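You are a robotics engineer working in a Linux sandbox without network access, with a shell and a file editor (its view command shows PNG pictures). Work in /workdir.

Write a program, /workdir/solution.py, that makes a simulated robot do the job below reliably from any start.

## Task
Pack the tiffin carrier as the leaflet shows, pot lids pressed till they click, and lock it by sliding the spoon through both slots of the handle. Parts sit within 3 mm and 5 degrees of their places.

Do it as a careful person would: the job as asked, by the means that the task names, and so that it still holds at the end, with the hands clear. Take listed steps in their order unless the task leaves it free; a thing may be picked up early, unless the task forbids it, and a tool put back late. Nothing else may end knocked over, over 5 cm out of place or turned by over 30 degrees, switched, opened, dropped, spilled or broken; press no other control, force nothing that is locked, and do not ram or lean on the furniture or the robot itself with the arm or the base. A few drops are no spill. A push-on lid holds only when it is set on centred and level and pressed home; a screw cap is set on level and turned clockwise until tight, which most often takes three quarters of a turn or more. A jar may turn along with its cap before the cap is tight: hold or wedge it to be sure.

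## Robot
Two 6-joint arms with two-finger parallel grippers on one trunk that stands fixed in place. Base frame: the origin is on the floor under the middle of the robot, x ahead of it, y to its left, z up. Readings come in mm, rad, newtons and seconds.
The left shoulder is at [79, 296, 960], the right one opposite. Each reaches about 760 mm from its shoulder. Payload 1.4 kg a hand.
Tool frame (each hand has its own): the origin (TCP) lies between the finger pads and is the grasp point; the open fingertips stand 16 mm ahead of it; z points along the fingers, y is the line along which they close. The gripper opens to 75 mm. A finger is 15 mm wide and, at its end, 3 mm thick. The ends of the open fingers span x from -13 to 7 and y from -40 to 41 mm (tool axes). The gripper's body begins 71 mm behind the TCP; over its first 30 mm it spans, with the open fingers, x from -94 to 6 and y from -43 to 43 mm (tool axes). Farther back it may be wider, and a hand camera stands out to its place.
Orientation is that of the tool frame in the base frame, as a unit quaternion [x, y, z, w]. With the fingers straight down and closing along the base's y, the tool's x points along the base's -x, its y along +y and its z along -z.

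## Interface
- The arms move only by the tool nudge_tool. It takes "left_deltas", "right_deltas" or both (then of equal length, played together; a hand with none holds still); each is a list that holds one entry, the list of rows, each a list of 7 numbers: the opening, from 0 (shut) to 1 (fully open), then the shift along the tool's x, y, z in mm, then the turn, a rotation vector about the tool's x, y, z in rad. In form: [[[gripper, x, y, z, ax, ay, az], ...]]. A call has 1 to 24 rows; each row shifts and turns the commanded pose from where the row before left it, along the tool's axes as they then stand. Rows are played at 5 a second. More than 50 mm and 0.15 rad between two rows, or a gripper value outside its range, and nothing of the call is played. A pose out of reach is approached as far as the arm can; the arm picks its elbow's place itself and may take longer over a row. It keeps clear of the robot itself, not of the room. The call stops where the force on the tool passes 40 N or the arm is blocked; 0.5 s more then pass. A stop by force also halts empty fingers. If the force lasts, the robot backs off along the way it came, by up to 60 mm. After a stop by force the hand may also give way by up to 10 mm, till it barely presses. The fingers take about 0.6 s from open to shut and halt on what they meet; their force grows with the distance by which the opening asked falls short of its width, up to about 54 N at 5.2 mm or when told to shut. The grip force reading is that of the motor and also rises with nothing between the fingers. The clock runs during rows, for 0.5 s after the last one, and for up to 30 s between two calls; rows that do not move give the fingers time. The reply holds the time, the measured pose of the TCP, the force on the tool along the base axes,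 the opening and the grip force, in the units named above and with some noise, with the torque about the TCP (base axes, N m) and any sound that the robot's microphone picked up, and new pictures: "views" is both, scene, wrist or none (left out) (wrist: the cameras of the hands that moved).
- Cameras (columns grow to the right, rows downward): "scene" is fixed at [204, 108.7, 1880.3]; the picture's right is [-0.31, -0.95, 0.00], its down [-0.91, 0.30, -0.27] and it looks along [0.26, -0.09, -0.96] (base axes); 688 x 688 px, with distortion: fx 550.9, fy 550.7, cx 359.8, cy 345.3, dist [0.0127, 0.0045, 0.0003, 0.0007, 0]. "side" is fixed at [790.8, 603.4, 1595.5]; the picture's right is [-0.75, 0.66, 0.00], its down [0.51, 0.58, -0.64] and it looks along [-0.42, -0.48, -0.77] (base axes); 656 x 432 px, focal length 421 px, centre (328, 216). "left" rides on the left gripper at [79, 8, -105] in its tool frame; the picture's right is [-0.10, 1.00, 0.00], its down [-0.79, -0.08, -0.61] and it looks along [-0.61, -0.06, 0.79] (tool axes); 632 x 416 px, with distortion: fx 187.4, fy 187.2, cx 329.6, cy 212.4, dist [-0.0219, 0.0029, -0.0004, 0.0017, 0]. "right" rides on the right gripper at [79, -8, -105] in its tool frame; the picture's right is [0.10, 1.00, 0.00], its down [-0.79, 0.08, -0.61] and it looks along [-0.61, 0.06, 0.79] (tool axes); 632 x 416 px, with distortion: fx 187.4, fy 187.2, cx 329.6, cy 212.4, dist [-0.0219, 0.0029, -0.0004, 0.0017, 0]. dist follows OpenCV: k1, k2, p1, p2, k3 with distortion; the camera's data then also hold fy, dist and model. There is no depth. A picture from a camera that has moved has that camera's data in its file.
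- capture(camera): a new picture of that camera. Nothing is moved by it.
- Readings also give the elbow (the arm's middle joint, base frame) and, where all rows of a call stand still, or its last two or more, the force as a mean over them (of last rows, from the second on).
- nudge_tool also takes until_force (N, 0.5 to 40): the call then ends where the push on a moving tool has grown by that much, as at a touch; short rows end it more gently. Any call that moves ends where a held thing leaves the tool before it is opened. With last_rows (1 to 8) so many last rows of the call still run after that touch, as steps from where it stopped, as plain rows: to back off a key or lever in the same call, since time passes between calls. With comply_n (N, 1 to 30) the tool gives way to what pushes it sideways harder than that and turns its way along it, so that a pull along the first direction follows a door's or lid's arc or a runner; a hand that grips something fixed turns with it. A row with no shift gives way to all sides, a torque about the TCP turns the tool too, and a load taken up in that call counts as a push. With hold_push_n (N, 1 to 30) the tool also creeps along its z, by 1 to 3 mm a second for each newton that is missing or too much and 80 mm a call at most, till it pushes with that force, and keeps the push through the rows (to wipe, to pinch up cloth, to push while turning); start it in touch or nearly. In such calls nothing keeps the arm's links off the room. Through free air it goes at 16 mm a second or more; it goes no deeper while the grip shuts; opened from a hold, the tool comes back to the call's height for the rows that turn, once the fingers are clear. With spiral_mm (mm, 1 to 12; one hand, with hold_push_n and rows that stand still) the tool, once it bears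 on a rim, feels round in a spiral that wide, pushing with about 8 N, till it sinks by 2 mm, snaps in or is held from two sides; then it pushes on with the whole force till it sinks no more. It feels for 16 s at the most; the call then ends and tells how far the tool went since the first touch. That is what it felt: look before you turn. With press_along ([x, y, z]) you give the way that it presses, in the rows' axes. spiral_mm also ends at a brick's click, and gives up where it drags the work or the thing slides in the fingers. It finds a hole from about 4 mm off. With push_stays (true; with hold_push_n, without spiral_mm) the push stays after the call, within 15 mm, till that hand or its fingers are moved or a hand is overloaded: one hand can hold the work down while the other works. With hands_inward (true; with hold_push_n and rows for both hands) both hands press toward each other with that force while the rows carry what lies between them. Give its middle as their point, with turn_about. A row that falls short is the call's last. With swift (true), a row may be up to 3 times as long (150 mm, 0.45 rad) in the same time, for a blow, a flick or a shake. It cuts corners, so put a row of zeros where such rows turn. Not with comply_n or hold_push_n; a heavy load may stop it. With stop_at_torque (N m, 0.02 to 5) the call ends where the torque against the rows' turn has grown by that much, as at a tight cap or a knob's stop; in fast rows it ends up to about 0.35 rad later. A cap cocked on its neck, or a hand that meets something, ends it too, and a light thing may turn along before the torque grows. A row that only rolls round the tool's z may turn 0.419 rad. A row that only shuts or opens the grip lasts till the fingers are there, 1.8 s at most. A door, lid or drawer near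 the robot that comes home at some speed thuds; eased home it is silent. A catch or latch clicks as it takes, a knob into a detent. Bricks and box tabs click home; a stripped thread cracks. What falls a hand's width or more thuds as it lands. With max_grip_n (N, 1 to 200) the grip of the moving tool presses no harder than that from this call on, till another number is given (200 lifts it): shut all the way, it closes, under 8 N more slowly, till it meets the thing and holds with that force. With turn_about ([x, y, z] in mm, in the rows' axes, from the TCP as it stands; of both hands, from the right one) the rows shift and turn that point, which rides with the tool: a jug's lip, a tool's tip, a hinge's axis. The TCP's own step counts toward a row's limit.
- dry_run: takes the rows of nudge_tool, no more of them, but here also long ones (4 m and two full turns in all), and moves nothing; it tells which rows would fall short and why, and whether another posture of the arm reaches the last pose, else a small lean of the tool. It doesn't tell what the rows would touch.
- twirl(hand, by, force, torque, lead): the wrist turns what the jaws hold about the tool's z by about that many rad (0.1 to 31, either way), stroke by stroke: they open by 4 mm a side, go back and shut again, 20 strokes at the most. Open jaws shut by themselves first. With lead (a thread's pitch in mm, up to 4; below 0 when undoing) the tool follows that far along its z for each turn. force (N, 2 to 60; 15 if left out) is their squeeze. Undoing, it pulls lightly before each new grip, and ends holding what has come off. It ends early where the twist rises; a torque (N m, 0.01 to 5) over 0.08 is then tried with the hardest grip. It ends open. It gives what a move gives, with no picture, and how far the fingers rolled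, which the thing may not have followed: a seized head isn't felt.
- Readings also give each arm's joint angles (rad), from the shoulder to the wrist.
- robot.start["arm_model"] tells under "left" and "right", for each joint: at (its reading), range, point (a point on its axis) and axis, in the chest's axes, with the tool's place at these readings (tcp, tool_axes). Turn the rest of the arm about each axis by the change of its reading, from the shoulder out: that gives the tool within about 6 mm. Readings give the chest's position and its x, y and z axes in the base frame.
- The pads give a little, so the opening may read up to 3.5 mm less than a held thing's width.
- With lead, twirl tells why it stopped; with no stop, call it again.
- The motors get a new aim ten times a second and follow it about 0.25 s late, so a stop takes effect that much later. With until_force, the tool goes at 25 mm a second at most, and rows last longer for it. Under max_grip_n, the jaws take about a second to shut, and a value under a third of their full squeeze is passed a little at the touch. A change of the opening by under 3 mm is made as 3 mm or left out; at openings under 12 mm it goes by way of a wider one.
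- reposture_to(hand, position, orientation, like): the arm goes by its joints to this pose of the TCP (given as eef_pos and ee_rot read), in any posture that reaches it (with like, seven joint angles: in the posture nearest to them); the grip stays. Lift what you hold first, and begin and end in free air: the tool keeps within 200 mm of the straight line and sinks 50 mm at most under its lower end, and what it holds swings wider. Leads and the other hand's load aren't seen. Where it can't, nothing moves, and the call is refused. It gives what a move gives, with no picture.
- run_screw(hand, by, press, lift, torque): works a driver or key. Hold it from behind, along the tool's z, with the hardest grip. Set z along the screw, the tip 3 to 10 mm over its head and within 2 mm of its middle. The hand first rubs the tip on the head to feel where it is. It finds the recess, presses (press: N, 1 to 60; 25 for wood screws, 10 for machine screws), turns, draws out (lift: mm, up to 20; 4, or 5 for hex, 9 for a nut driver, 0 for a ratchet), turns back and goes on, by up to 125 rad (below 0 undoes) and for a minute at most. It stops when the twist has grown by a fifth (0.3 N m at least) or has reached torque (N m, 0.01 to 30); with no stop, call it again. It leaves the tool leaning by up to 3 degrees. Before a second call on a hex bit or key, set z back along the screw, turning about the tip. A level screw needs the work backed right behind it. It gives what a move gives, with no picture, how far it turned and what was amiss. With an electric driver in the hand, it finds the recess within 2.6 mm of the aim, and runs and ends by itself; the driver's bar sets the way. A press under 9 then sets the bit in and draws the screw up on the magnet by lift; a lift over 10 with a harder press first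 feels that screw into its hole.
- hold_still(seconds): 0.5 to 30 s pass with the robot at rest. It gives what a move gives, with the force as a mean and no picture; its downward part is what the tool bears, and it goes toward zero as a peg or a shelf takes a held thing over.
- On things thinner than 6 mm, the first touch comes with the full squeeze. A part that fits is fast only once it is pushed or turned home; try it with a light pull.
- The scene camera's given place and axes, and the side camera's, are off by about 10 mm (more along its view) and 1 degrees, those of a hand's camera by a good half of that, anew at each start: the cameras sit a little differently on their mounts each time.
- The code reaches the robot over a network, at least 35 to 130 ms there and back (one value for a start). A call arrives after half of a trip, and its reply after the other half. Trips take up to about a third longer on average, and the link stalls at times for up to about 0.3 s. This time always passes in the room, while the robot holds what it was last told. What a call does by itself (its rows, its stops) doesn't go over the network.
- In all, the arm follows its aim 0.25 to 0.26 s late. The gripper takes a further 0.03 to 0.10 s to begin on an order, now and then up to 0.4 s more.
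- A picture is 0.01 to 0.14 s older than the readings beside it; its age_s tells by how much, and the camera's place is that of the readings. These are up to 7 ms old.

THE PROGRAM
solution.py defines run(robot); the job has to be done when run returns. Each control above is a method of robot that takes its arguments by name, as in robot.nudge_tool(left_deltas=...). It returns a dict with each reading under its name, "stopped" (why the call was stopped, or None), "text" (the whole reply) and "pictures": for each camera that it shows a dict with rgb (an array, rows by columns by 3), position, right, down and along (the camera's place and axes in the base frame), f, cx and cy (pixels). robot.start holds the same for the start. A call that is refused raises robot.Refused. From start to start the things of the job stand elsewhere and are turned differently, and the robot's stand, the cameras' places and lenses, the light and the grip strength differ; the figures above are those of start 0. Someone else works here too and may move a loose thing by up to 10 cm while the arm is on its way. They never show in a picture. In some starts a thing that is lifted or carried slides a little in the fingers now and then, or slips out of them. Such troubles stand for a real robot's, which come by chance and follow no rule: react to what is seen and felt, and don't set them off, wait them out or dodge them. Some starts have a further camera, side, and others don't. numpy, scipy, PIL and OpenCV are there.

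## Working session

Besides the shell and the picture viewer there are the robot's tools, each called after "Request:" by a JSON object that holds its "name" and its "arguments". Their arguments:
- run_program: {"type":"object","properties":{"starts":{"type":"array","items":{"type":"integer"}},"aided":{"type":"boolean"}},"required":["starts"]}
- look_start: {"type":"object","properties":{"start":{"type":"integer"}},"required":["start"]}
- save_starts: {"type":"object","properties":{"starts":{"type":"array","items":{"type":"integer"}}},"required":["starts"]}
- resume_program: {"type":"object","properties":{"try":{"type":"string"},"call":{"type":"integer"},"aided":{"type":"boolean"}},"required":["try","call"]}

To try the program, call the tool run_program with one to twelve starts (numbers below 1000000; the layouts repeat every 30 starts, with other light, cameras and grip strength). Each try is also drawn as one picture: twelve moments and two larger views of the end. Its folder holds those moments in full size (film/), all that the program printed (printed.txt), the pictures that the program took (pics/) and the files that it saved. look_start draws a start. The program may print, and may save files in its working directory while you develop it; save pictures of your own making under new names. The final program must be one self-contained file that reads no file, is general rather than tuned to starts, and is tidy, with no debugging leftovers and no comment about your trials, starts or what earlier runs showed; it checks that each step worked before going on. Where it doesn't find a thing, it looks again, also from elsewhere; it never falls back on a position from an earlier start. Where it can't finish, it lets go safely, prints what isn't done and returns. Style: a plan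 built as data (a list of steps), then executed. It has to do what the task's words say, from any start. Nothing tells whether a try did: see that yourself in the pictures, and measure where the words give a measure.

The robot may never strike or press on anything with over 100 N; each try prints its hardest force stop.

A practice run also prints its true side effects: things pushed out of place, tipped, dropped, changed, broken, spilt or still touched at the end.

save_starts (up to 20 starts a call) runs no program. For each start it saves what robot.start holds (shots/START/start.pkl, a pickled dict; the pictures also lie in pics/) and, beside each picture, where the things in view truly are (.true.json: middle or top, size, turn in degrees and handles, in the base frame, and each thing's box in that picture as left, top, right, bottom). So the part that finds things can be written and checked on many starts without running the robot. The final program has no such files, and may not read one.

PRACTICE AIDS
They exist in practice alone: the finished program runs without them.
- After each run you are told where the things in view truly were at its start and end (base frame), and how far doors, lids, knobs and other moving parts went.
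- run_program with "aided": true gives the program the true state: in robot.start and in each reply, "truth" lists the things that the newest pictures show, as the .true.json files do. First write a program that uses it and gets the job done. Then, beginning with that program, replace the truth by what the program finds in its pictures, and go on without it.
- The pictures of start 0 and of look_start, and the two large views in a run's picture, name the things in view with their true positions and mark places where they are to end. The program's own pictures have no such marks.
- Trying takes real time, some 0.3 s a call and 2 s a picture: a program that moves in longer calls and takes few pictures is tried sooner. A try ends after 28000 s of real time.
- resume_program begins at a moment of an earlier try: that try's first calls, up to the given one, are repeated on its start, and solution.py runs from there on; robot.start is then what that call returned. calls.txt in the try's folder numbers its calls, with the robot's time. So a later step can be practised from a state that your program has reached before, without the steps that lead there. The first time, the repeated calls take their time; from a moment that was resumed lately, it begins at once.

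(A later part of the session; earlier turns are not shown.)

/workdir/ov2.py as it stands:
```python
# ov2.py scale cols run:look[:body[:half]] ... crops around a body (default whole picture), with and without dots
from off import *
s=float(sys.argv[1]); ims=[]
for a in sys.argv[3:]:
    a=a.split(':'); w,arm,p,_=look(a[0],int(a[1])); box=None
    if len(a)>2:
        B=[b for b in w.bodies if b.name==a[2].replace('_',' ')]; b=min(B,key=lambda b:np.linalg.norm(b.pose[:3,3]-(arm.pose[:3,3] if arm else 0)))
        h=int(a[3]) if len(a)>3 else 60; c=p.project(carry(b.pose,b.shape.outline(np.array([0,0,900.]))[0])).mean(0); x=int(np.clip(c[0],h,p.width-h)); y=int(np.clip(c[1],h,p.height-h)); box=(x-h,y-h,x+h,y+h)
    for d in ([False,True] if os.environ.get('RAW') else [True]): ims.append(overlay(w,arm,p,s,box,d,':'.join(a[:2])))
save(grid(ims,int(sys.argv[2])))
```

Request:
{"name": "run_program", "arguments": {"starts": [32,33,34,55,59,46,38], "aided": true}}

```text
start 32: the program ran to its end; ended at 938 s after 562 calls; force stops 0; side effects: none; picture: runs/028_start32/film.png
truly, at the start (base frame, mm): red tin middle [370.0, 295.0, 787.0], turned -90.0 degrees; chutney pot middle [320.0, -215.0, 776.0], turned 0.0 degrees; chutney pot middle [320.0, -285.0, 776.0], turned -90.0 degrees; chutney pot middle [320.0, -355.0, 776.0], turned -90.0 degrees; pitha roll middle [293.0, -440.0, 769.0], turned -90.0 degrees; cross divider middle [500.0, -240.0, 777.0], turned 0.0 degrees; orange laddoo middle [470.0, -367.0, 777.0], turned 0.0 degrees; white coconut laddoo middle [470.0, -437.0, 777.0], turned 0.0 degrees; green tin middle [530.0, 295.0, 787.0], turned -90.0 degrees; orange laddoo middle [540.0, -367.0, 777.0], turned 0.0 degrees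; pitha roll middle [345.0, -440.0, 769.0], turned -90.0 degrees; pitha roll middle [397.0, -440.0, 769.0], turned -90.0 degrees; white coconut laddoo middle [540.0, -437.0, 777.0], turned 0.0 degrees; carrier lid middle [514.0, 147.0, 771.0], turned 2.0 degrees; carrier handle middle [360.0, -50.0, 798.0], turned -90.0 degrees; locking spoon middle [275.0, -72.0, 775.0], turned -90.0 degrees
truly, at the end (base frame, mm): red tin middle [486.0, -43.0, 791.0], turned -90.0 degrees; chutney pot middle [470.0, -73.0, 784.0], turned -10.0 degrees; chutney pot middle [520.0, -44.0, 784.0], turned -160.0 degrees; chutney pot middle [468.0, -13.0, 784.0], turned -81.0 degrees; pitha roll middle [522.0, -45.0, 878.0], turned 88.0 degrees; cross divider middle [487.0, -43.0, 836.0], turned 0.0 degrees; orange laddoo middle [486.0, -8.0, 836.0], turned 91.0 degrees; white coconut laddoo middle [521.0, -42.0, 836.0], turned 50.0 degrees; green tin middle [486.0, -43.0, 842.0], turned -90.0 degrees; orange laddoo middle [486.0, -78.0, 835.0], turned 20.0 degrees; pitha roll middle [450.0, -42.0, 878.0], turned 90.0 degrees; pitha roll middle [486.0, -40.0, 878.0], turned 87.0 degrees; white coconut laddoo middle [451.0, -43.0, 835.0], turned 40.0 degrees; carrier lid middle [487.0, -42.0, 925.0], turned -80.0 degrees; carrier handle middle [485.0, -43.0, 968.0], turned -89.0 degrees; locking spoon middle [485.0, -63.0, 938.0], turned -90.0 degrees
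divider: the right arm was stopped: stopped in row 6 (right hand): the held thing left the tool; the commanded pose is now the measured one
DONE call 562

start 33: the program ran to its end; ended at 1044 s after 609 calls; force stops 0; side effects: none; picture: runs/028_start33/film.png
truly, at the start (base frame, mm): red tin middle [470.0, 395.0, 787.0], turned -90.0 degrees; chutney pot middle [420.0, -115.0, 776.0], turned 0.0 degrees; chutney pot middle [420.0, -185.0, 776.0], turned -90.0 degrees; chutney pot middle [420.0, -255.0, 776.0], turned -90.0 degrees; pitha roll middle [393.0, -340.0, 769.0], turned -90.0 degrees; cross divider middle [600.0, -140.0, 777.0], turned 0.0 degrees; orange laddoo middle [570.0, -267.0, 777.0], turned 0.0 degrees; white coconut laddoo middle [570.0, -337.0, 777.0], turned 0.0 degrees; green tin middle [630.0, 397.0, 787.0], turned -90.0 degrees; orange laddoo middle [640.0, -267.0, 777.0], turned 0.0 degrees; pitha roll middle [445.0, -340.0, 769.0], turned -90.0 degrees; pitha roll middle [497.0, -340.0, 769.0], turned -90.0 degrees; white coconut laddoo middle [640.0, -337.0, 777.0], turned 0.0 degrees; carrier lid middle [593.0, 262.0, 791.0], turned -11.0 degrees; carrier handle middle [460.0, 50.0, 798.0], turned -90.0 degrees; locking spoon middle [375.0, 28.0, 775.0], turned -90.0 degrees
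truly, at the end (base frame, mm): red tin middle [548.0, 31.0, 791.0], turned -104.0 degrees; chutney pot middle [525.0, 7.0, 784.0], turned -22.0 degrees; chutney pot middle [582.0, 23.0, 784.0], turned -53.0 degrees; chutney pot middle [539.0, 63.0, 784.0], turned -115.0 degrees; pitha roll middle [551.0, 31.0, 879.0], turned 75.0 degrees; cross divider middle [549.0, 30.0, 836.0], turned -13.0 degrees; orange laddoo middle [559.0, 63.0, 835.0], turned 54.0 degrees; white coconut laddoo middle [585.0, 22.0, 836.0], turned 26.0 degrees; green tin middle [549.0, 30.0, 842.0], turned -103.0 degrees; orange laddoo middle [543.0, 1.0, 836.0], turned -15.0 degrees; pitha roll middle [583.0, 23.0, 879.0], turned -107.0 degrees; pitha roll middle [516.0, 41.0, 879.0], turned 76.0 degrees; white coconut laddoo middle [516.0, 39.0, 836.0], turned 6.0 degrees; carrier lid middle [549.0, 31.0, 927.0], turned -46.0 degrees; carrier handle middle [548.0, 31.0, 968.0], turned -104.0 degrees; locking spoon middle [545.0, 14.0, 939.0], turned -104.0 degrees
carrier lid: the fingers missed the carrier lid
roll: the fingers came down on the roll
DONE call 609

start 34: the program ran to its end; ended at 885 s after 502 calls; force stops 0; side effects: none; picture: runs/028_start34/film.png
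truly, at the start (base frame, mm): red tin middle [420.0, 245.0, 787.0], turned -90.0 degrees; chutney pot middle [370.0, -265.0, 776.0], turned 0.0 degrees; chutney pot middle [370.0, -335.0, 776.0], turned -90.0 degrees; chutney pot middle [370.0, -405.0, 776.0], turned -90.0 degrees; pitha roll middle [343.0, -490.0, 769.0], turned -90.0 degrees; cross divider middle [550.0, -290.0, 777.0], turned 0.0 degrees; orange laddoo middle [520.0, -417.0, 777.0], turned 0.0 degrees; white coconut laddoo middle [520.0, -487.0, 777.0], turned 0.0 degrees; green tin middle [580.0, 245.0, 787.0], turned -90.0 degrees; orange laddoo middle [590.0, -417.0, 777.0], turned 0.0 degrees; pitha roll middle [395.0, -490.0, 769.0], turned -90.0 degrees; pitha roll middle [447.0, -490.0, 769.0], turned -90.0 degrees; white coconut laddoo middle [590.0, -487.0, 777.0], turned 0.0 degrees; carrier lid middle [545.0, 75.0, 771.0], turned 0.0 degrees; carrier handle middle [410.0, -100.0, 798.0], turned -90.0 degrees; locking spoon middle [325.0, -122.0, 775.0], turned -90.0 degrees
truly, at the end (base frame, mm): red tin middle [498.0, -95.0, 791.0], turned -112.0 degrees; chutney pot middle [471.0, -117.0, 784.0], turned 7.0 degrees; chutney pot middle [494.0, -62.0, 784.0], turned 42.0 degrees; chutney pot middle [530.0, -108.0, 784.0], turned -23.0 degrees; pitha roll middle [463.0, -85.0, 878.0], turned 69.0 degrees; cross divider middle [501.0, -97.0, 836.0], turned -22.0 degrees; orange laddoo middle [512.0, -63.0, 835.0], turned 77.0 degrees; white coconut laddoo middle [530.0, -109.0, 836.0], turned -34.0 degrees; green tin middle [499.0, -96.0, 842.0], turned -112.0 degrees; orange laddoo middle [486.0, -129.0, 836.0], turned 127.0 degrees; pitha roll middle [497.0, -98.0, 878.0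], turned 68.0 degrees; pitha roll middle [529.0, -109.0, 878.0], turned 69.0 degrees; white coconut laddoo middle [467.0, -84.0, 835.0], turned -4.0 degrees; carrier lid middle [497.0, -96.0, 925.0], turned 28.0 degrees; carrier handle middle [496.0, -97.0, 968.0], turned -112.0 degrees; locking spoon middle [491.0, -113.0, 938.0], turned -112.0 degrees
DONE call 502

start 55: the simulator could not run this start; take another

start 59: the simulator could not run this start; take another

start 46: the program ran to its end; ended at 977 s after 558 calls; force stops 0; side effects: none; picture: runs/028_start46/film.png
truly, at the start (base frame, mm): red tin middle [420.0, 295.0, 787.0], turned -90.0 degrees; chutney pot middle [370.0, -215.0, 776.0], turned 0.0 degrees; chutney pot middle [370.0, -285.0, 776.0], turned -90.0 degrees; chutney pot middle [370.0, -355.0, 776.0], turned -90.0 degrees; pitha roll middle [343.0, -440.0, 769.0], turned -90.0 degrees; cross divider middle [550.0, -240.0, 777.0], turned 0.0 degrees; orange laddoo middle [520.0, -367.0, 777.0], turned 0.0 degrees; white coconut laddoo middle [520.0, -437.0, 777.0], turned 0.0 degrees; green tin middle [580.0, 296.0, 787.0], turned -90.0 degrees; orange laddoo middle [590.0, -367.0, 777.0], turned 0.0 degrees; pitha roll middle [395.0, -440.0, 769.0], turned -90.0 degrees; pitha roll middle [447.0, -440.0, 769.0], turned -90.0 degrees; white coconut laddoo middle [590.0, -437.0, 777.0], turned 0.0 degrees; carrier lid middle [551.0, 157.0, 771.0], turned -5.0 degrees; carrier handle middle [410.0, -50.0, 798.0], turned -90.0 degrees; locking spoon middle [325.0, -72.0, 775.0], turned -90.0 degrees
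truly, at the end (base frame, mm): red tin middle [496.0, -39.0, 791.0], turned -111.0 degrees; chutney pot middle [470.0, -61.0, 784.0], turned 8.0 degrees; chutney pot middle [492.0, -6.0, 784.0], turned 20.0 degrees; chutney pot middle [527.0, -51.0, 784.0], turned -161.0 degrees; pitha roll middle [529.0, -53.0, 878.0], turned 69.0 degrees; cross divider middle [498.0, -40.0, 836.0], turned -21.0 degrees; orange laddoo middle [510.0, -6.0, 835.0], turned 79.0 degrees; white coconut laddoo middle [529.0, -54.0, 836.0], turned 30.0 degrees; green tin middle [497.0, -40.0, 842.0], turned -111.0 degrees; orange laddoo middle [484.0, -73.0, 836.0], turned 39.0 degrees; pitha roll middle [465.0, -27.0, 878.0], turned 69.0 degrees; pitha roll middle [496.0, -42.0, 878.0], turned 70.0 degrees; white coconut laddoo middle [463.0, -27.0, 835.0], turned -11.0 degrees; carrier lid middle [497.0, -40.0, 925.0], turned -66.0 degrees; carrier handle middle [496.0, -40.0, 968.0], turned -111.0 degrees; locking spoon middle [491.0, -57.0, 938.0], turned -111.0 degrees
DONE call 558

start 38: the simulator could not run this start; take another
```

```bash
cd /workdir; ls -d runs/02[78]*; ls runs/028_start32 | grep -vE "^[LPS][0-9]"; cat runs/028_start32/printed.txt | head; ls runs/028_start55 2>/dev/null | head; tail -qn1 runs/028*/log.txt | cut -c1-200; python3 lad.py laddoo 028; python3 lad.py roll 028
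```

```text
runs/028_start32
runs/028_start33
runs/028_start34
runs/028_start38
runs/028_start46
runs/028_start55
runs/028_start59
calls.txt
film
film.png
log.txt
pics
printed.txt
solution.py
divider: the right arm was stopped: stopped in row 6 (right hand): the held thing left the tool; the commanded pose is now the measured one
DONE call 562
L001.pkl
L002.pkl
L003.pkl
P001.pkl
P002.pkl
P003.pkl
S00.bin
log.txt
pics
printed.txt
END 562 3146 189 {'nud': [429, 2099.5999999999995], 'cap': [133, 680.0999999999996]} 937.9 1798310850.029827
END 609 3374 208 {'nud': [466, 2351.0], 'cap': [143, 341.20000000000005]} 1044.3 1798311077.864225
END 502 2984 213 {'nud': [369, 1975.1], 'cap': [133, 321.1000000000002]} 885.3 1798310688.1801283
 locate ['carrier lid', 'yellow tin', 'frame', 'white laddoo', 'white laddoo', 'roll', 'roll', 'orange laddoo'] 3
END 558 3191 195 {'nud': [420, 2289.3000000000015], 'cap': [138, 352.00000000000017]} 976.6 1798310894.7783563
 locate ['yellow tin', 'frame', 'roll', 'roll', 'orange laddoo'] 3
 locate ['green tin', 'frame', 'white laddoo', 'roll', 'roll', 'roll', 'orange laddoo'] 3
028:32 o r d24 h80 p41 r-5 [ 0 35] pre -0.2 1.0 post 0.0 0.0 tilt 1
028:32 o r d24 h100 p10 r-6 [  0 -35] pre -1.0 0.2 post -1.0 0.2 tilt 1
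028:32 w r d20 h0 p26 r1 [35  0] pre 0.0 0.0 post 0.0 1.0 tilt 1
028:32 w r d16 h0 p26 r6 [-35   0] pre 0.0 0.0 post 0.0 0.0 tilt 1
028:33 o r d24 h64 p44 r-5 [ 0 35] pre 0.5 -2.4 post 0.4 -2.4 tilt 1
028:33 o r d29 h-17 p50 r-6 [  0 -35] pre 1.0 6.7 post 0.3 5.4 tilt 1
028:33 w r d24 h-3 p45 r4 [35  0] pre 0.9 0.9 post 0.9 1.0 tilt 1
028:33 w r d20 h-4 p35 r4 [-35   0] pre 1.0 1.2 post 1.0 2.2 tilt 1
028:34 o r d24 h57 p39 r-6 [ 0 35] pre 0.4 0.4 post 0.4 0.4 tilt 1
028:34 o r d20 h67 p14 r4 [  0 -35] pre -0.5 -0.3 post -0.5 -0.3 tilt 1
028:34 w r d24 h-23 p30 r-6 [35  0] pre -0.5 -0.1 post -1.4 -0.4 tilt 1
028:34 w r d20 h-23 p31 r-1 [-35   0] pre 0.8 -0.8 post 0.8 -0.9 tilt 1
028:46 o r d24 h79 p39 r5 [ 0 35] pre 1.4 -0.2 post 1.4 -0.2 tilt 1
028:46 o r d20 h79 p14 r-5 [  0 -35] pre -0.2 -0.6 post -0.4 0.4 tilt 1
028:46 w r d24 h-11 p30 r4 [35  0] pre -0.6 -0.6 post -0.4 -1.6 tilt 1
028:46 w r d20 h-21 p26 r-1 [-35   0] pre -1.8 0.9 post -1.4 -0.0 tilt 1
[ 0.02 -0.03 -0.01 -0.05] [0.8  0.88 0.82 1.04] [0.27 0.62]
028:32 r r d8 h88 p31 r9 [-34   0] pre 1.0 0.0 post 0.9 2.0 tilt 1
028:32 r r d8 h90 p31 r-1 [0 0] pre 2.0 0.0 post 2.0 0.0 tilt 1
028:32 r r d8 h90 p21 r-11 [34  0] pre -2.0 -2.0 post -2.0 -2.0 tilt 1
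028:33 r r d16 h76 p40 r-0 [-34   0] pre 3.3 0.7 post 3.3 0.7 tilt 1
028:33 r r d4 h75 p40 r-10 [0 0] pre 1.0 0.3 post 1.5 -1.7 tilt 1
028:33 r r d8 h75 p40 r-20 [34  0] pre 1.6 0.6 post 0.8 -0.7 tilt 1
028:34 r r d8 h68 p20 r9 [-34   0] pre -1.8 -0.2 post -3.3 3.5 tilt 1
028:34 r r d8 h67 p20 r-0 [0 0] pre -2.6 1.1 post -2.6 1.1 tilt 1
028:34 r r d8 h68 p20 r-10 [34  0] pre -0.8 1.3 post -0.8 1.3 tilt 1
028:46 r r d8 h69 p30 r10 [-34   0] pre -0.8 -1.1 post 0.7 0.5 tilt 1
028:46 r r d8 h69 p30 r-0 [0 0] pre -2.2 0.2 post -2.2 0.2 tilt 1
028:46 r r d8 h69 p30 r-11 [34  0] pre -1.0 0.4 post -0.7 -0.5 tilt 1
[-0.21  0.1  -0.2   0.37] [1.83 0.87 1.96 1.46] [0.68 1.46]
```

```bash
cd /workdir && export OMP_NUM_THREADS=1; free -m; cat /sys/fs/cgroup/memory.max /sys/fs/cgroup/memory.peak /sys/fs/cgroup/memory.events 2>/dev/null; for s in 55 59 38 46; do ls -l --time-style=full-iso runs/028_start$s/{S00.bin,L001.pkl,L003.pkl,log.txt,printed.txt} | awk '{print $7,$5,$9}' | tr '\n' ' '; echo; head -c 900 runs/028_start$s/log.txt | cut -c1-150 | grep -v "^   c"; done; cat src/s6*.py
```

```text
               total        used        free      shared  buff/cache   available
Mem:            3984         360        3123          13         734        3623
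Swap:              0           0           0
17:56:31.870373594 1427910 runs/028_start55/L001.pkl 17:57:07.425908735 926706 runs/028_start55/L003.pkl 17:56:04.519776401 4434 runs/028_start55/S00.bin 17:57:14.719545286 1296 runs/028_start55/log.txt 17:56:03.319771663 0 runs/028_start55/printed.txt 
BEGIN 1798307764.4234579 -218.8 [0, 1, 2, 3, 4, 5, 6, 7, 8, 9, 10, 11, 12, 13, 14, 15, 16, 17, 18, 19, 20, 21, 22]
STEP 0 frame call 0 real 0 cpu 1 {}
 locate all 1
  LOOK 1 c3 scene  | frame 817 s0.13 c-1.0 d[-0.3 0.2 -0.0 -0.0 0.0 0.0] | roll 101 s0.21 c0.6 d[-0.0 -0.1 0.0 0.0 -0.0 -0.0]
  LOOK 2 c5 l hand[-2.8 5.5 -2.3 -0.2 -2.5 -0.7] fg0.57  | yellow tin 269 s0.05 c-1.0 d[-0.0 -0.0 -0.0 -0.0 -0.0 -0.0] | frame 738 s0.10 c-1.0 d[-0.3 
17:56:30.599555115 1427897 runs/028_start59/L001.pkl 17:57:08.915382600 936381 runs/028_start59/L003.pkl 17:56:03.743542293 4447 runs/028_start59/S00.bin 17:57:15.035545300 1196 runs/028_start59/log.txt 17:56:02.638941896 0 runs/028_start59/printed.txt 
BEGIN 1798307763.6228201 -155.7 [0, 1, 2, 3, 4, 5, 6, 7, 8, 9, 10, 11, 12, 13, 14, 15, 16, 17, 18, 19, 20, 21, 22]
STEP 0 frame call 0 real 0 cpu 1 {}
 locate all 1
  LOOK 1 c3 scene  | frame 806 s0.08 c-1.0 d[1.0 0.3 0.1 0.0 0.0 0.0]
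  LOOK 2 c5 l hand[5.6 14.1 -5.7 1.4 -2.2 -3.6] fg0.59  | green tin 333 s0.17 c-1.0 d[-0.0 -0.1 -0.0 -0.0 -0.0 -0.0] | frame 824 s0.13 c-1.0 d[0.0 0.1
  LOOK 3 c8 r hand[2.4 20.3 -2.0 2.8 2.1 1.5] 
17:56:32.394032318 1427936 runs/028_start38/L001.pkl 17:57:10.705449831 946816 runs/028_start38/L003.pkl 17:56:04.464321531 4415 runs/028_start38/S00.bin 17:57:15.959545339 1403 runs/028_start38/log.txt 17:56:03.418531193 0 runs/028_start38/printed.txt 
BEGIN 1798307764.342973 -140.2 [0, 1, 2, 3, 4, 5, 6, 7, 8, 9, 10, 11, 12, 13, 14, 15, 16, 17, 18, 19, 20, 21, 22]
STEP 0 frame call 0 real 0 cpu 1 {}
 locate all 1
  LOOK 1 c3 scene  | yellow tin 785 s0.24 c-1.0 d[-0.1 -1.3 -0.0 0.0 -0.0 -0.0] | frame 734 s0.14 c-1.0 d[0.1 0.1 0.0 -0.0 -0.0 -0.0]
  LOOK 2 c5 l hand[-40.1 11.7 1.1 2.6 -0.9 1.7] fg0.58  | carrier lid 191 s0.22 c-1.0 d[-0.1 -0.1 0.1 0.2 -0.0 -0.0] | yellow tin 509 s0.13 c-1.0 d[-0
17:55:30.309059872 1427743 runs/028_start46/L001.pkl 17:56:46.464277822 936591 runs/028_start46/L003.pkl 17:55:04.044534506 4429 runs/028_start46/S00.bin 18:48:14.775674354 88985 runs/028_start46/log.txt 18:48:14.775674354 14 runs/028_start46/printed.txt 
BEGIN 1798307703.8135557 -168.7 [0, 1, 2, 3, 4, 5, 6, 7, 8, 9, 10, 11, 12, 13, 14, 15, 16, 17, 18, 19, 20, 21, 22]
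STEP 0 frame call 0 real 0 cpu 1 {}
 locate all 1
  LOOK 1 c3 scene 
  LOOK 2 c5 l hand[7.9 -2.1 -0.7 -0.0 4.5 -3.3] fg0.56 
 REHEARSE [527.2 -53.1 759.0 0.0 0.1 0.2] 88.7 cpu 17
 REHEARSE [492.2 -53.1 759.0 0.0 0.1 -17.8] 0.8 cpu 25
 WAY frame right cost 1.5 drop 0 from [527.2 -53.1 759. ] pick h0 p40 r0 put h-18 p40 r0 grip [  3.5  69.  200.7]
# ---------------------------------------------------------------- finding things on the table

class Search:
    """Scores a shape at every place and heading on a patch of the table, in several pictures at once."""

    CELL, LEVEL, BORDER = 3.0, 4.0, 75
    TANGENTS = np.r_[[turn(Z, k * 180 / DIRECTIONS)[:3, 0] for k in range(DIRECTIONS)], [Z]]

    def __init__(self, pictures, low, high, height):
        margin = self.BORDER * self.CELL
        xs, ys = (np.arange(low[k] - margin, high[k] + margin, self.CELL) for k in (0, 1))
        self.cells = np.stack(np.meshgrid(xs, ys, [height], indexing="ij"), -1)[:, :, 0].astype(np.float32)
        self.places = self.window(self.cells, (0, 0))
        self.pictures, self.views, self.layers, self.found = pictures, {}, {}, {}

    def window(self, image, offset):
        i, j = self.BORDER + np.clip(np.round(np.asarray(offset[:2]) / self.CELL).astype(int), -self.BORDER, self.BORDER)
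        return image[i:i + image.shape[0] - 2 * self.BORDER, j:j + image.shape[1] - 2 * self.BORDER]

    def view(self, picture, level):
        """The cells' pixels at a height, their slopes along x, y and z, and how well the picture shows them."""
        if (picture, level) not in self.views:
            pixels, above = (picture.project(self.cells + (level * self.LEVEL + z) * Z).astype(np.float32) for z in (0, 1))
            slopes = np.stack([*np.gradient(pixels, self.CELL, axis=(0, 1)), above - pixels], -1)
            area = np.abs(slopes[..., 0, 0] * slopes[..., 1, 1] - slopes[..., 0, 1] * slopes[..., 1, 0])
            self.views[picture, level] = pixels, slopes, picture.sample(picture.free, pixels) * np.minimum(4 * area, 1)
        return self.views[picture, level]

    def layer(self, level, sought):
        """How clearly a colour, or an edge along one of TANGENTS, shows at a height over each cell."""
        if (level, sought) not in self.layers:
            total = count = 0
            for picture in self.pictures:
                pixels, slopes, shown = self.view(picture, level)
                if sought in COLOURS:
                    value = picture.likeness(sought, pixels)
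                else:
                    tangents = sum(slopes[..., k] * float(part) for k, part in enumerate(self.TANGENTS[sought]) if part)
                    value = picture.edge_score(pixels, tangents[..., ::-1] * np.float32([1, -1]), 1.5)
                total, count = total + value * shown, count + shown
            self.layers[level, sought] = total / (count + 1)
        return self.layers[level, sought]

    def scores(self, shape):
        """For each place, the best score among the poses in which the shape may rest, and which pose has it."""
        eye = np.array([1, 2, 3000.0])
        points, spans = shape.outline(eye)
        shown = np.flatnonzero(~hidden_by(shape.solids, eye, points))
        shown = shown[np.linspace(0, len(shown) - 1, min(len(shown), 90)).astype(int)]
        best, which = np.full(self.places.shape[:2], -9.0), np.zeros(self.places.shape[:2], int)
        for k, rest in enumerate(shape.rests):
            ways = np.abs(unit(spans[shown]) @ rest[:3, :3].T @ self.TANGENTS.T)
            marks = [(point, way.argmax(), 1 / len(shown)) for point, way in zip(carry(rest, points[shown]), ways)
                     if way.max() > 0.92]
            for spots, weight in (shape.spots, 0.5), (shape.around, -0.4):
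                marks += [(spot, shape.colour, weight / len(spots)) for spot in carry(rest, spots)]
            score = sum(self.window(self.layer(round(point[2] / self.LEVEL), sought), point) * np.float32(weight)
                        for point, sought, weight in marks)
            which[score > best], best = k, np.maximum(score, best)
        return best, which

    def best(self, shape, is_free):
        """The likeliest pose of a shape among the places that are free, or None."""
        if shape not in self.found:
            self.found[shape] = self.scores(shape)
        scores, which = self.found[shape]
        order = np.argsort(-scores, axis=None)[:5000]
        places = self.places.reshape(-1, 3)[order].astype(float)
        free = is_free(places)
        return moved(shape.rests[which.flat[order[free.argmax()]]], places[free.argmax()]) if free.any() else None
```

```bash
cd /workdir && export OMP_NUM_THREADS=1; grep -h -A8 "^STEP 0" runs/028_start{38,55,59,32,33,34}/log.txt | grep -E "LOOK|locate" | sed 's/ d\[[^]]*\]//g; s/ c-1.0//g' | cut -c1-220; python3 ov2.py 1.1 2 028_start38:1 028_start38:2 028_start59:1 028_start59:2
```

```text
 locate all 1
  LOOK 1 c3 scene  | yellow tin 785 s0.24 | frame 734 s0.14
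  LOOK 2 c5 l hand[-40.1 11.7 1.1 2.6 -0.9 1.7] fg0.58  | carrier lid 191 s0.22 | yellow tin 509 s0.13 | frame 837 s0.11
 locate all 1
  LOOK 1 c3 scene  | frame 817 s0.13 | roll 101 s0.21 c0.6
  LOOK 2 c5 l hand[-2.8 5.5 -2.3 -0.2 -2.5 -0.7] fg0.57  | yellow tin 269 s0.05 | frame 738 s0.10
 locate all 1
  LOOK 1 c3 scene  | frame 806 s0.08
  LOOK 2 c5 l hand[5.6 14.1 -5.7 1.4 -2.2 -3.6] fg0.59  | green tin 333 s0.17 | frame 824 s0.13
 locate all 1
  LOOK 1 c3 scene  | pot 131 s0.21 c1.0
  LOOK 2 c5 l hand[7.1 -1.3 -0.7 -0.8 2.4 1.5] fg0.57  | frame 669 s0.22
 locate all 1
  LOOK 1 c3 scene 
  LOOK 2 c5 l hand[4.6 -21.0 -4.2 -0.8 -2.6 0.3] fg0.62 
 locate all 1
  LOOK 1 c3 scene 
  LOOK 2 c5 l hand[-6.4 -19.1 -0.7 0.4 -1.4 0.9] fg0.61 
```

View /workdir/v/m0.png

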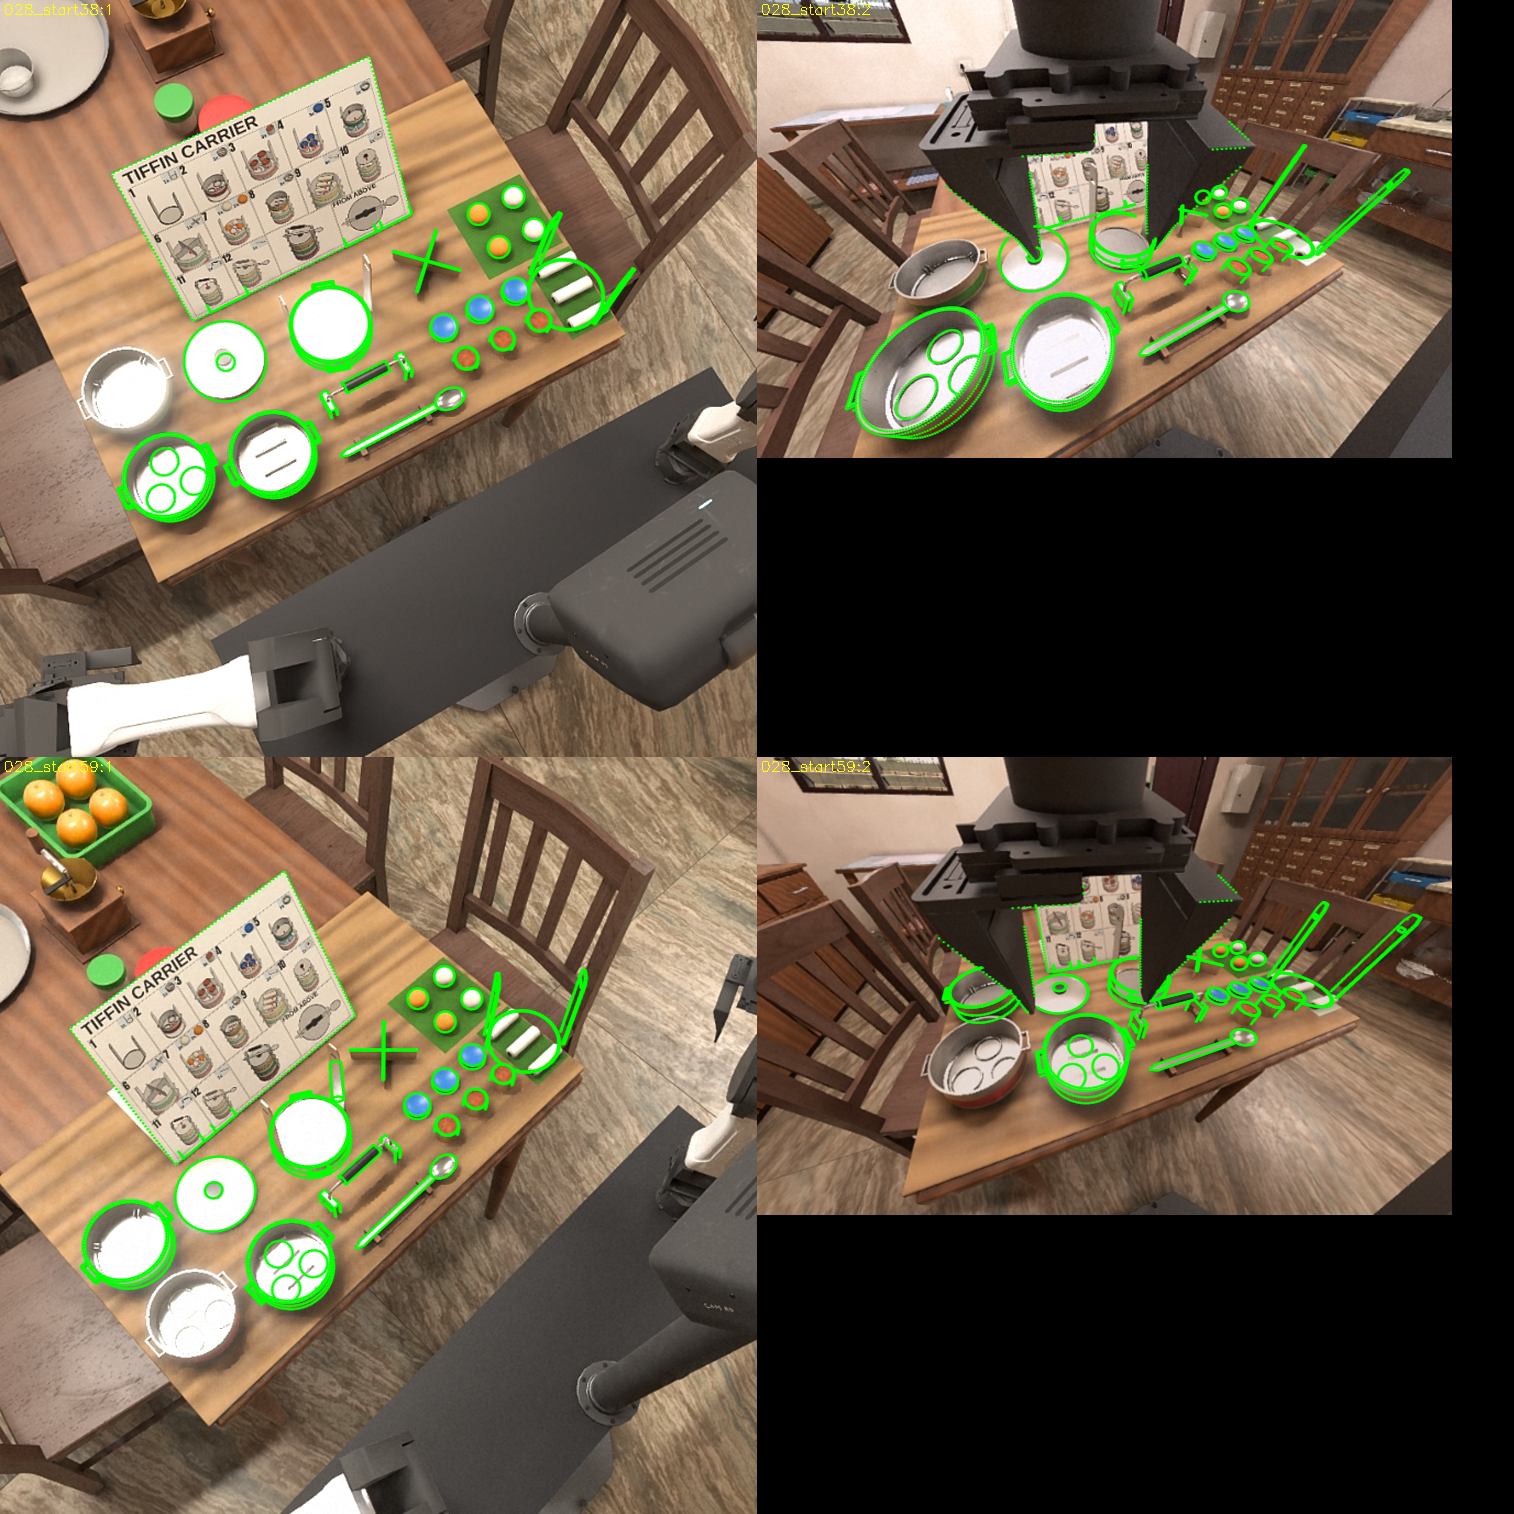

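```bash
cd /workdir && ls && wc -l src/*.py && cat src/s6*.py
```

```text
a1.py
a2.py
build.sh
cal.json
cal.pkl
cal.py
cal2.py
calshapes.py
cams.pkl
cmp.py
core.py
crop.py
dev.py
e.py
e1.py
e2.py
e3.py
e4.py
e5.py
e6.py
e7.py
ed.py
explib.py
extra.py
fit0.py
fs.py
fs2.py
fs3.py
g1.pkl
g1.py
geo.py
hooks.py
kin.py
lad.py
lad2.py
lad3.py
lad_looks.pkl
lad_prof.pkl
lagstat.py
lg.py
m1.py
m2.py
m3.py
mk.py
mont.py
off.py
ov.py
ov2.py
params.json
pics
reg.pkl
runs
sc.py
sc2.py
sc3.py
sc4.py
shots
sl.py
solution.py
src
src_old1
src_old2
src_old3
src_old4
start0
t.py
t1.py
t2.py
t3.py
t4.py
thr.py
tilt.py
tp.py
tr.py
ts.py
tsv.py
tw.py
v
why.py
x_dry.py
x_k.py
  276 src/s1_geometry.py
  222 src/s2_parts.py
  130 src/s3_pictures.py
   88 src/s4_arms.py
  253 src/s5_belief.py
   72 src/s6_search.py
  296 src/s7_world.py
  121 src/s8_planning.py
  467 src/s9_job.py
 1925 total
# ---------------------------------------------------------------- finding things on the table

class Search:
    """Scores a shape at every place and heading on a patch of the table, in several pictures at once."""

    CELL, LEVEL, BORDER = 3.0, 4.0, 75
    TANGENTS = np.r_[[turn(Z, k * 180 / DIRECTIONS)[:3, 0] for k in range(DIRECTIONS)], [Z]]

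    def __init__(self, pictures, low, high, height):
        margin = self.BORDER * self.CELL
        xs, ys = (np.arange(low[k] - margin, high[k] + margin, self.CELL) for k in (0, 1))
        self.cells = np.stack(np.meshgrid(xs, ys, [height], indexing="ij"), -1)[:, :, 0].astype(np.float32)
        self.places = self.window(self.cells, (0, 0))
        self.pictures, self.views, self.layers, self.found = pictures, {}, {}, {}

    def window(self, image, offset):
        i, j = self.BORDER + np.clip(np.round(np.asarray(offset[:2]) / self.CELL).astype(int), -self.BORDER, self.BORDER)
        return image[i:i + image.shape[0] - 2 * self.BORDER, j:j + image.shape[1] - 2 * self.BORDER]

    def view(self, picture, level):
        """The cells' pixels at a height, their slopes along x, y and z, and how well the picture shows them."""
        if (picture, level) not in self.views:
            pixels, above = (picture.project(self.cells + (level * self.LEVEL + z) * Z).astype(np.float32) for z in (0, 1))
            slopes = np.stack([*np.gradient(pixels, self.CELL, axis=(0, 1)), above - pixels], -1)
            area = np.abs(slopes[..., 0, 0] * slopes[..., 1, 1] - slopes[..., 0, 1] * slopes[..., 1, 0])
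            self.views[picture, level] = pixels, slopes, picture.sample(picture.free, pixels) * np.minimum(4 * area, 1)
        return self.views[picture, level]

    def layer(self, level, sought):
        """How clearly a colour, or an edge along one of TANGENTS, shows at a height over each cell."""
        if (level, sought) not in self.layers:
            total = count = 0
            for picture in self.pictures:
                pixels, slopes, shown = self.view(picture, level)
                if sought in COLOURS:
                    value = picture.likeness(sought, pixels)
                else:
                    tangents = sum(slopes[..., k] * float(part) for k, part in enumerate(self.TANGENTS[sought]) if part)
                    value = picture.edge_score(pixels, tangents[..., ::-1] * np.float32([1, -1]), 1.5)
                total, count = total + value * shown, count + shown
            self.layers[level, sought] = total / (count + 1)
        return self.layers[level, sought]

    def scores(self, shape):
        """For each place, the best score among the poses in which the shape may rest, and which pose has it."""
        eye = np.array([1, 2, 3000.0])
        points, spans = shape.outline(eye)
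        shown = np.flatnonzero(~hidden_by(shape.solids, eye, points))
        shown = shown[np.linspace(0, len(shown) - 1, min(len(shown), 90)).astype(int)]
        best, which = np.full(self.places.shape[:2], -9.0), np.zeros(self.places.shape[:2], int)
        for k, rest in enumerate(shape.rests):
            ways = np.abs(unit(spans[shown]) @ rest[:3, :3].T @ self.TANGENTS.T)
            marks = [(point, way.argmax(), 1 / len(shown)) for point, way in zip(carry(rest, points[shown]), ways)
                     if way.max() > 0.92]
            for spots, weight in (shape.spots, 0.5), (shape.around, -0.4):
                marks += [(spot, shape.colour, weight / len(spots)) for spot in carry(rest, spots)]
            score = sum(self.window(self.layer(round(point[2] / self.LEVEL), sought), point) * np.float32(weight)
                        for point, sought, weight in marks)
            which[score > best], best = k, np.maximum(score, best)
        return best, which

    def best(self, shape, is_free):
        """The likeliest pose of a shape among the places that are free, or None."""
        if shape not in self.found:
            self.found[shape] = self.scores(shape)
        scores, which = self.found[shape]
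        order = np.argsort(-scores, axis=None)[:5000]
        places = self.places.reshape(-1, 3)[order].astype(float)
        free = is_free(places)
        return moved(shape.rests[which.flat[order[free.argmax()]]], places[free.argmax()]) if free.any() else None
```

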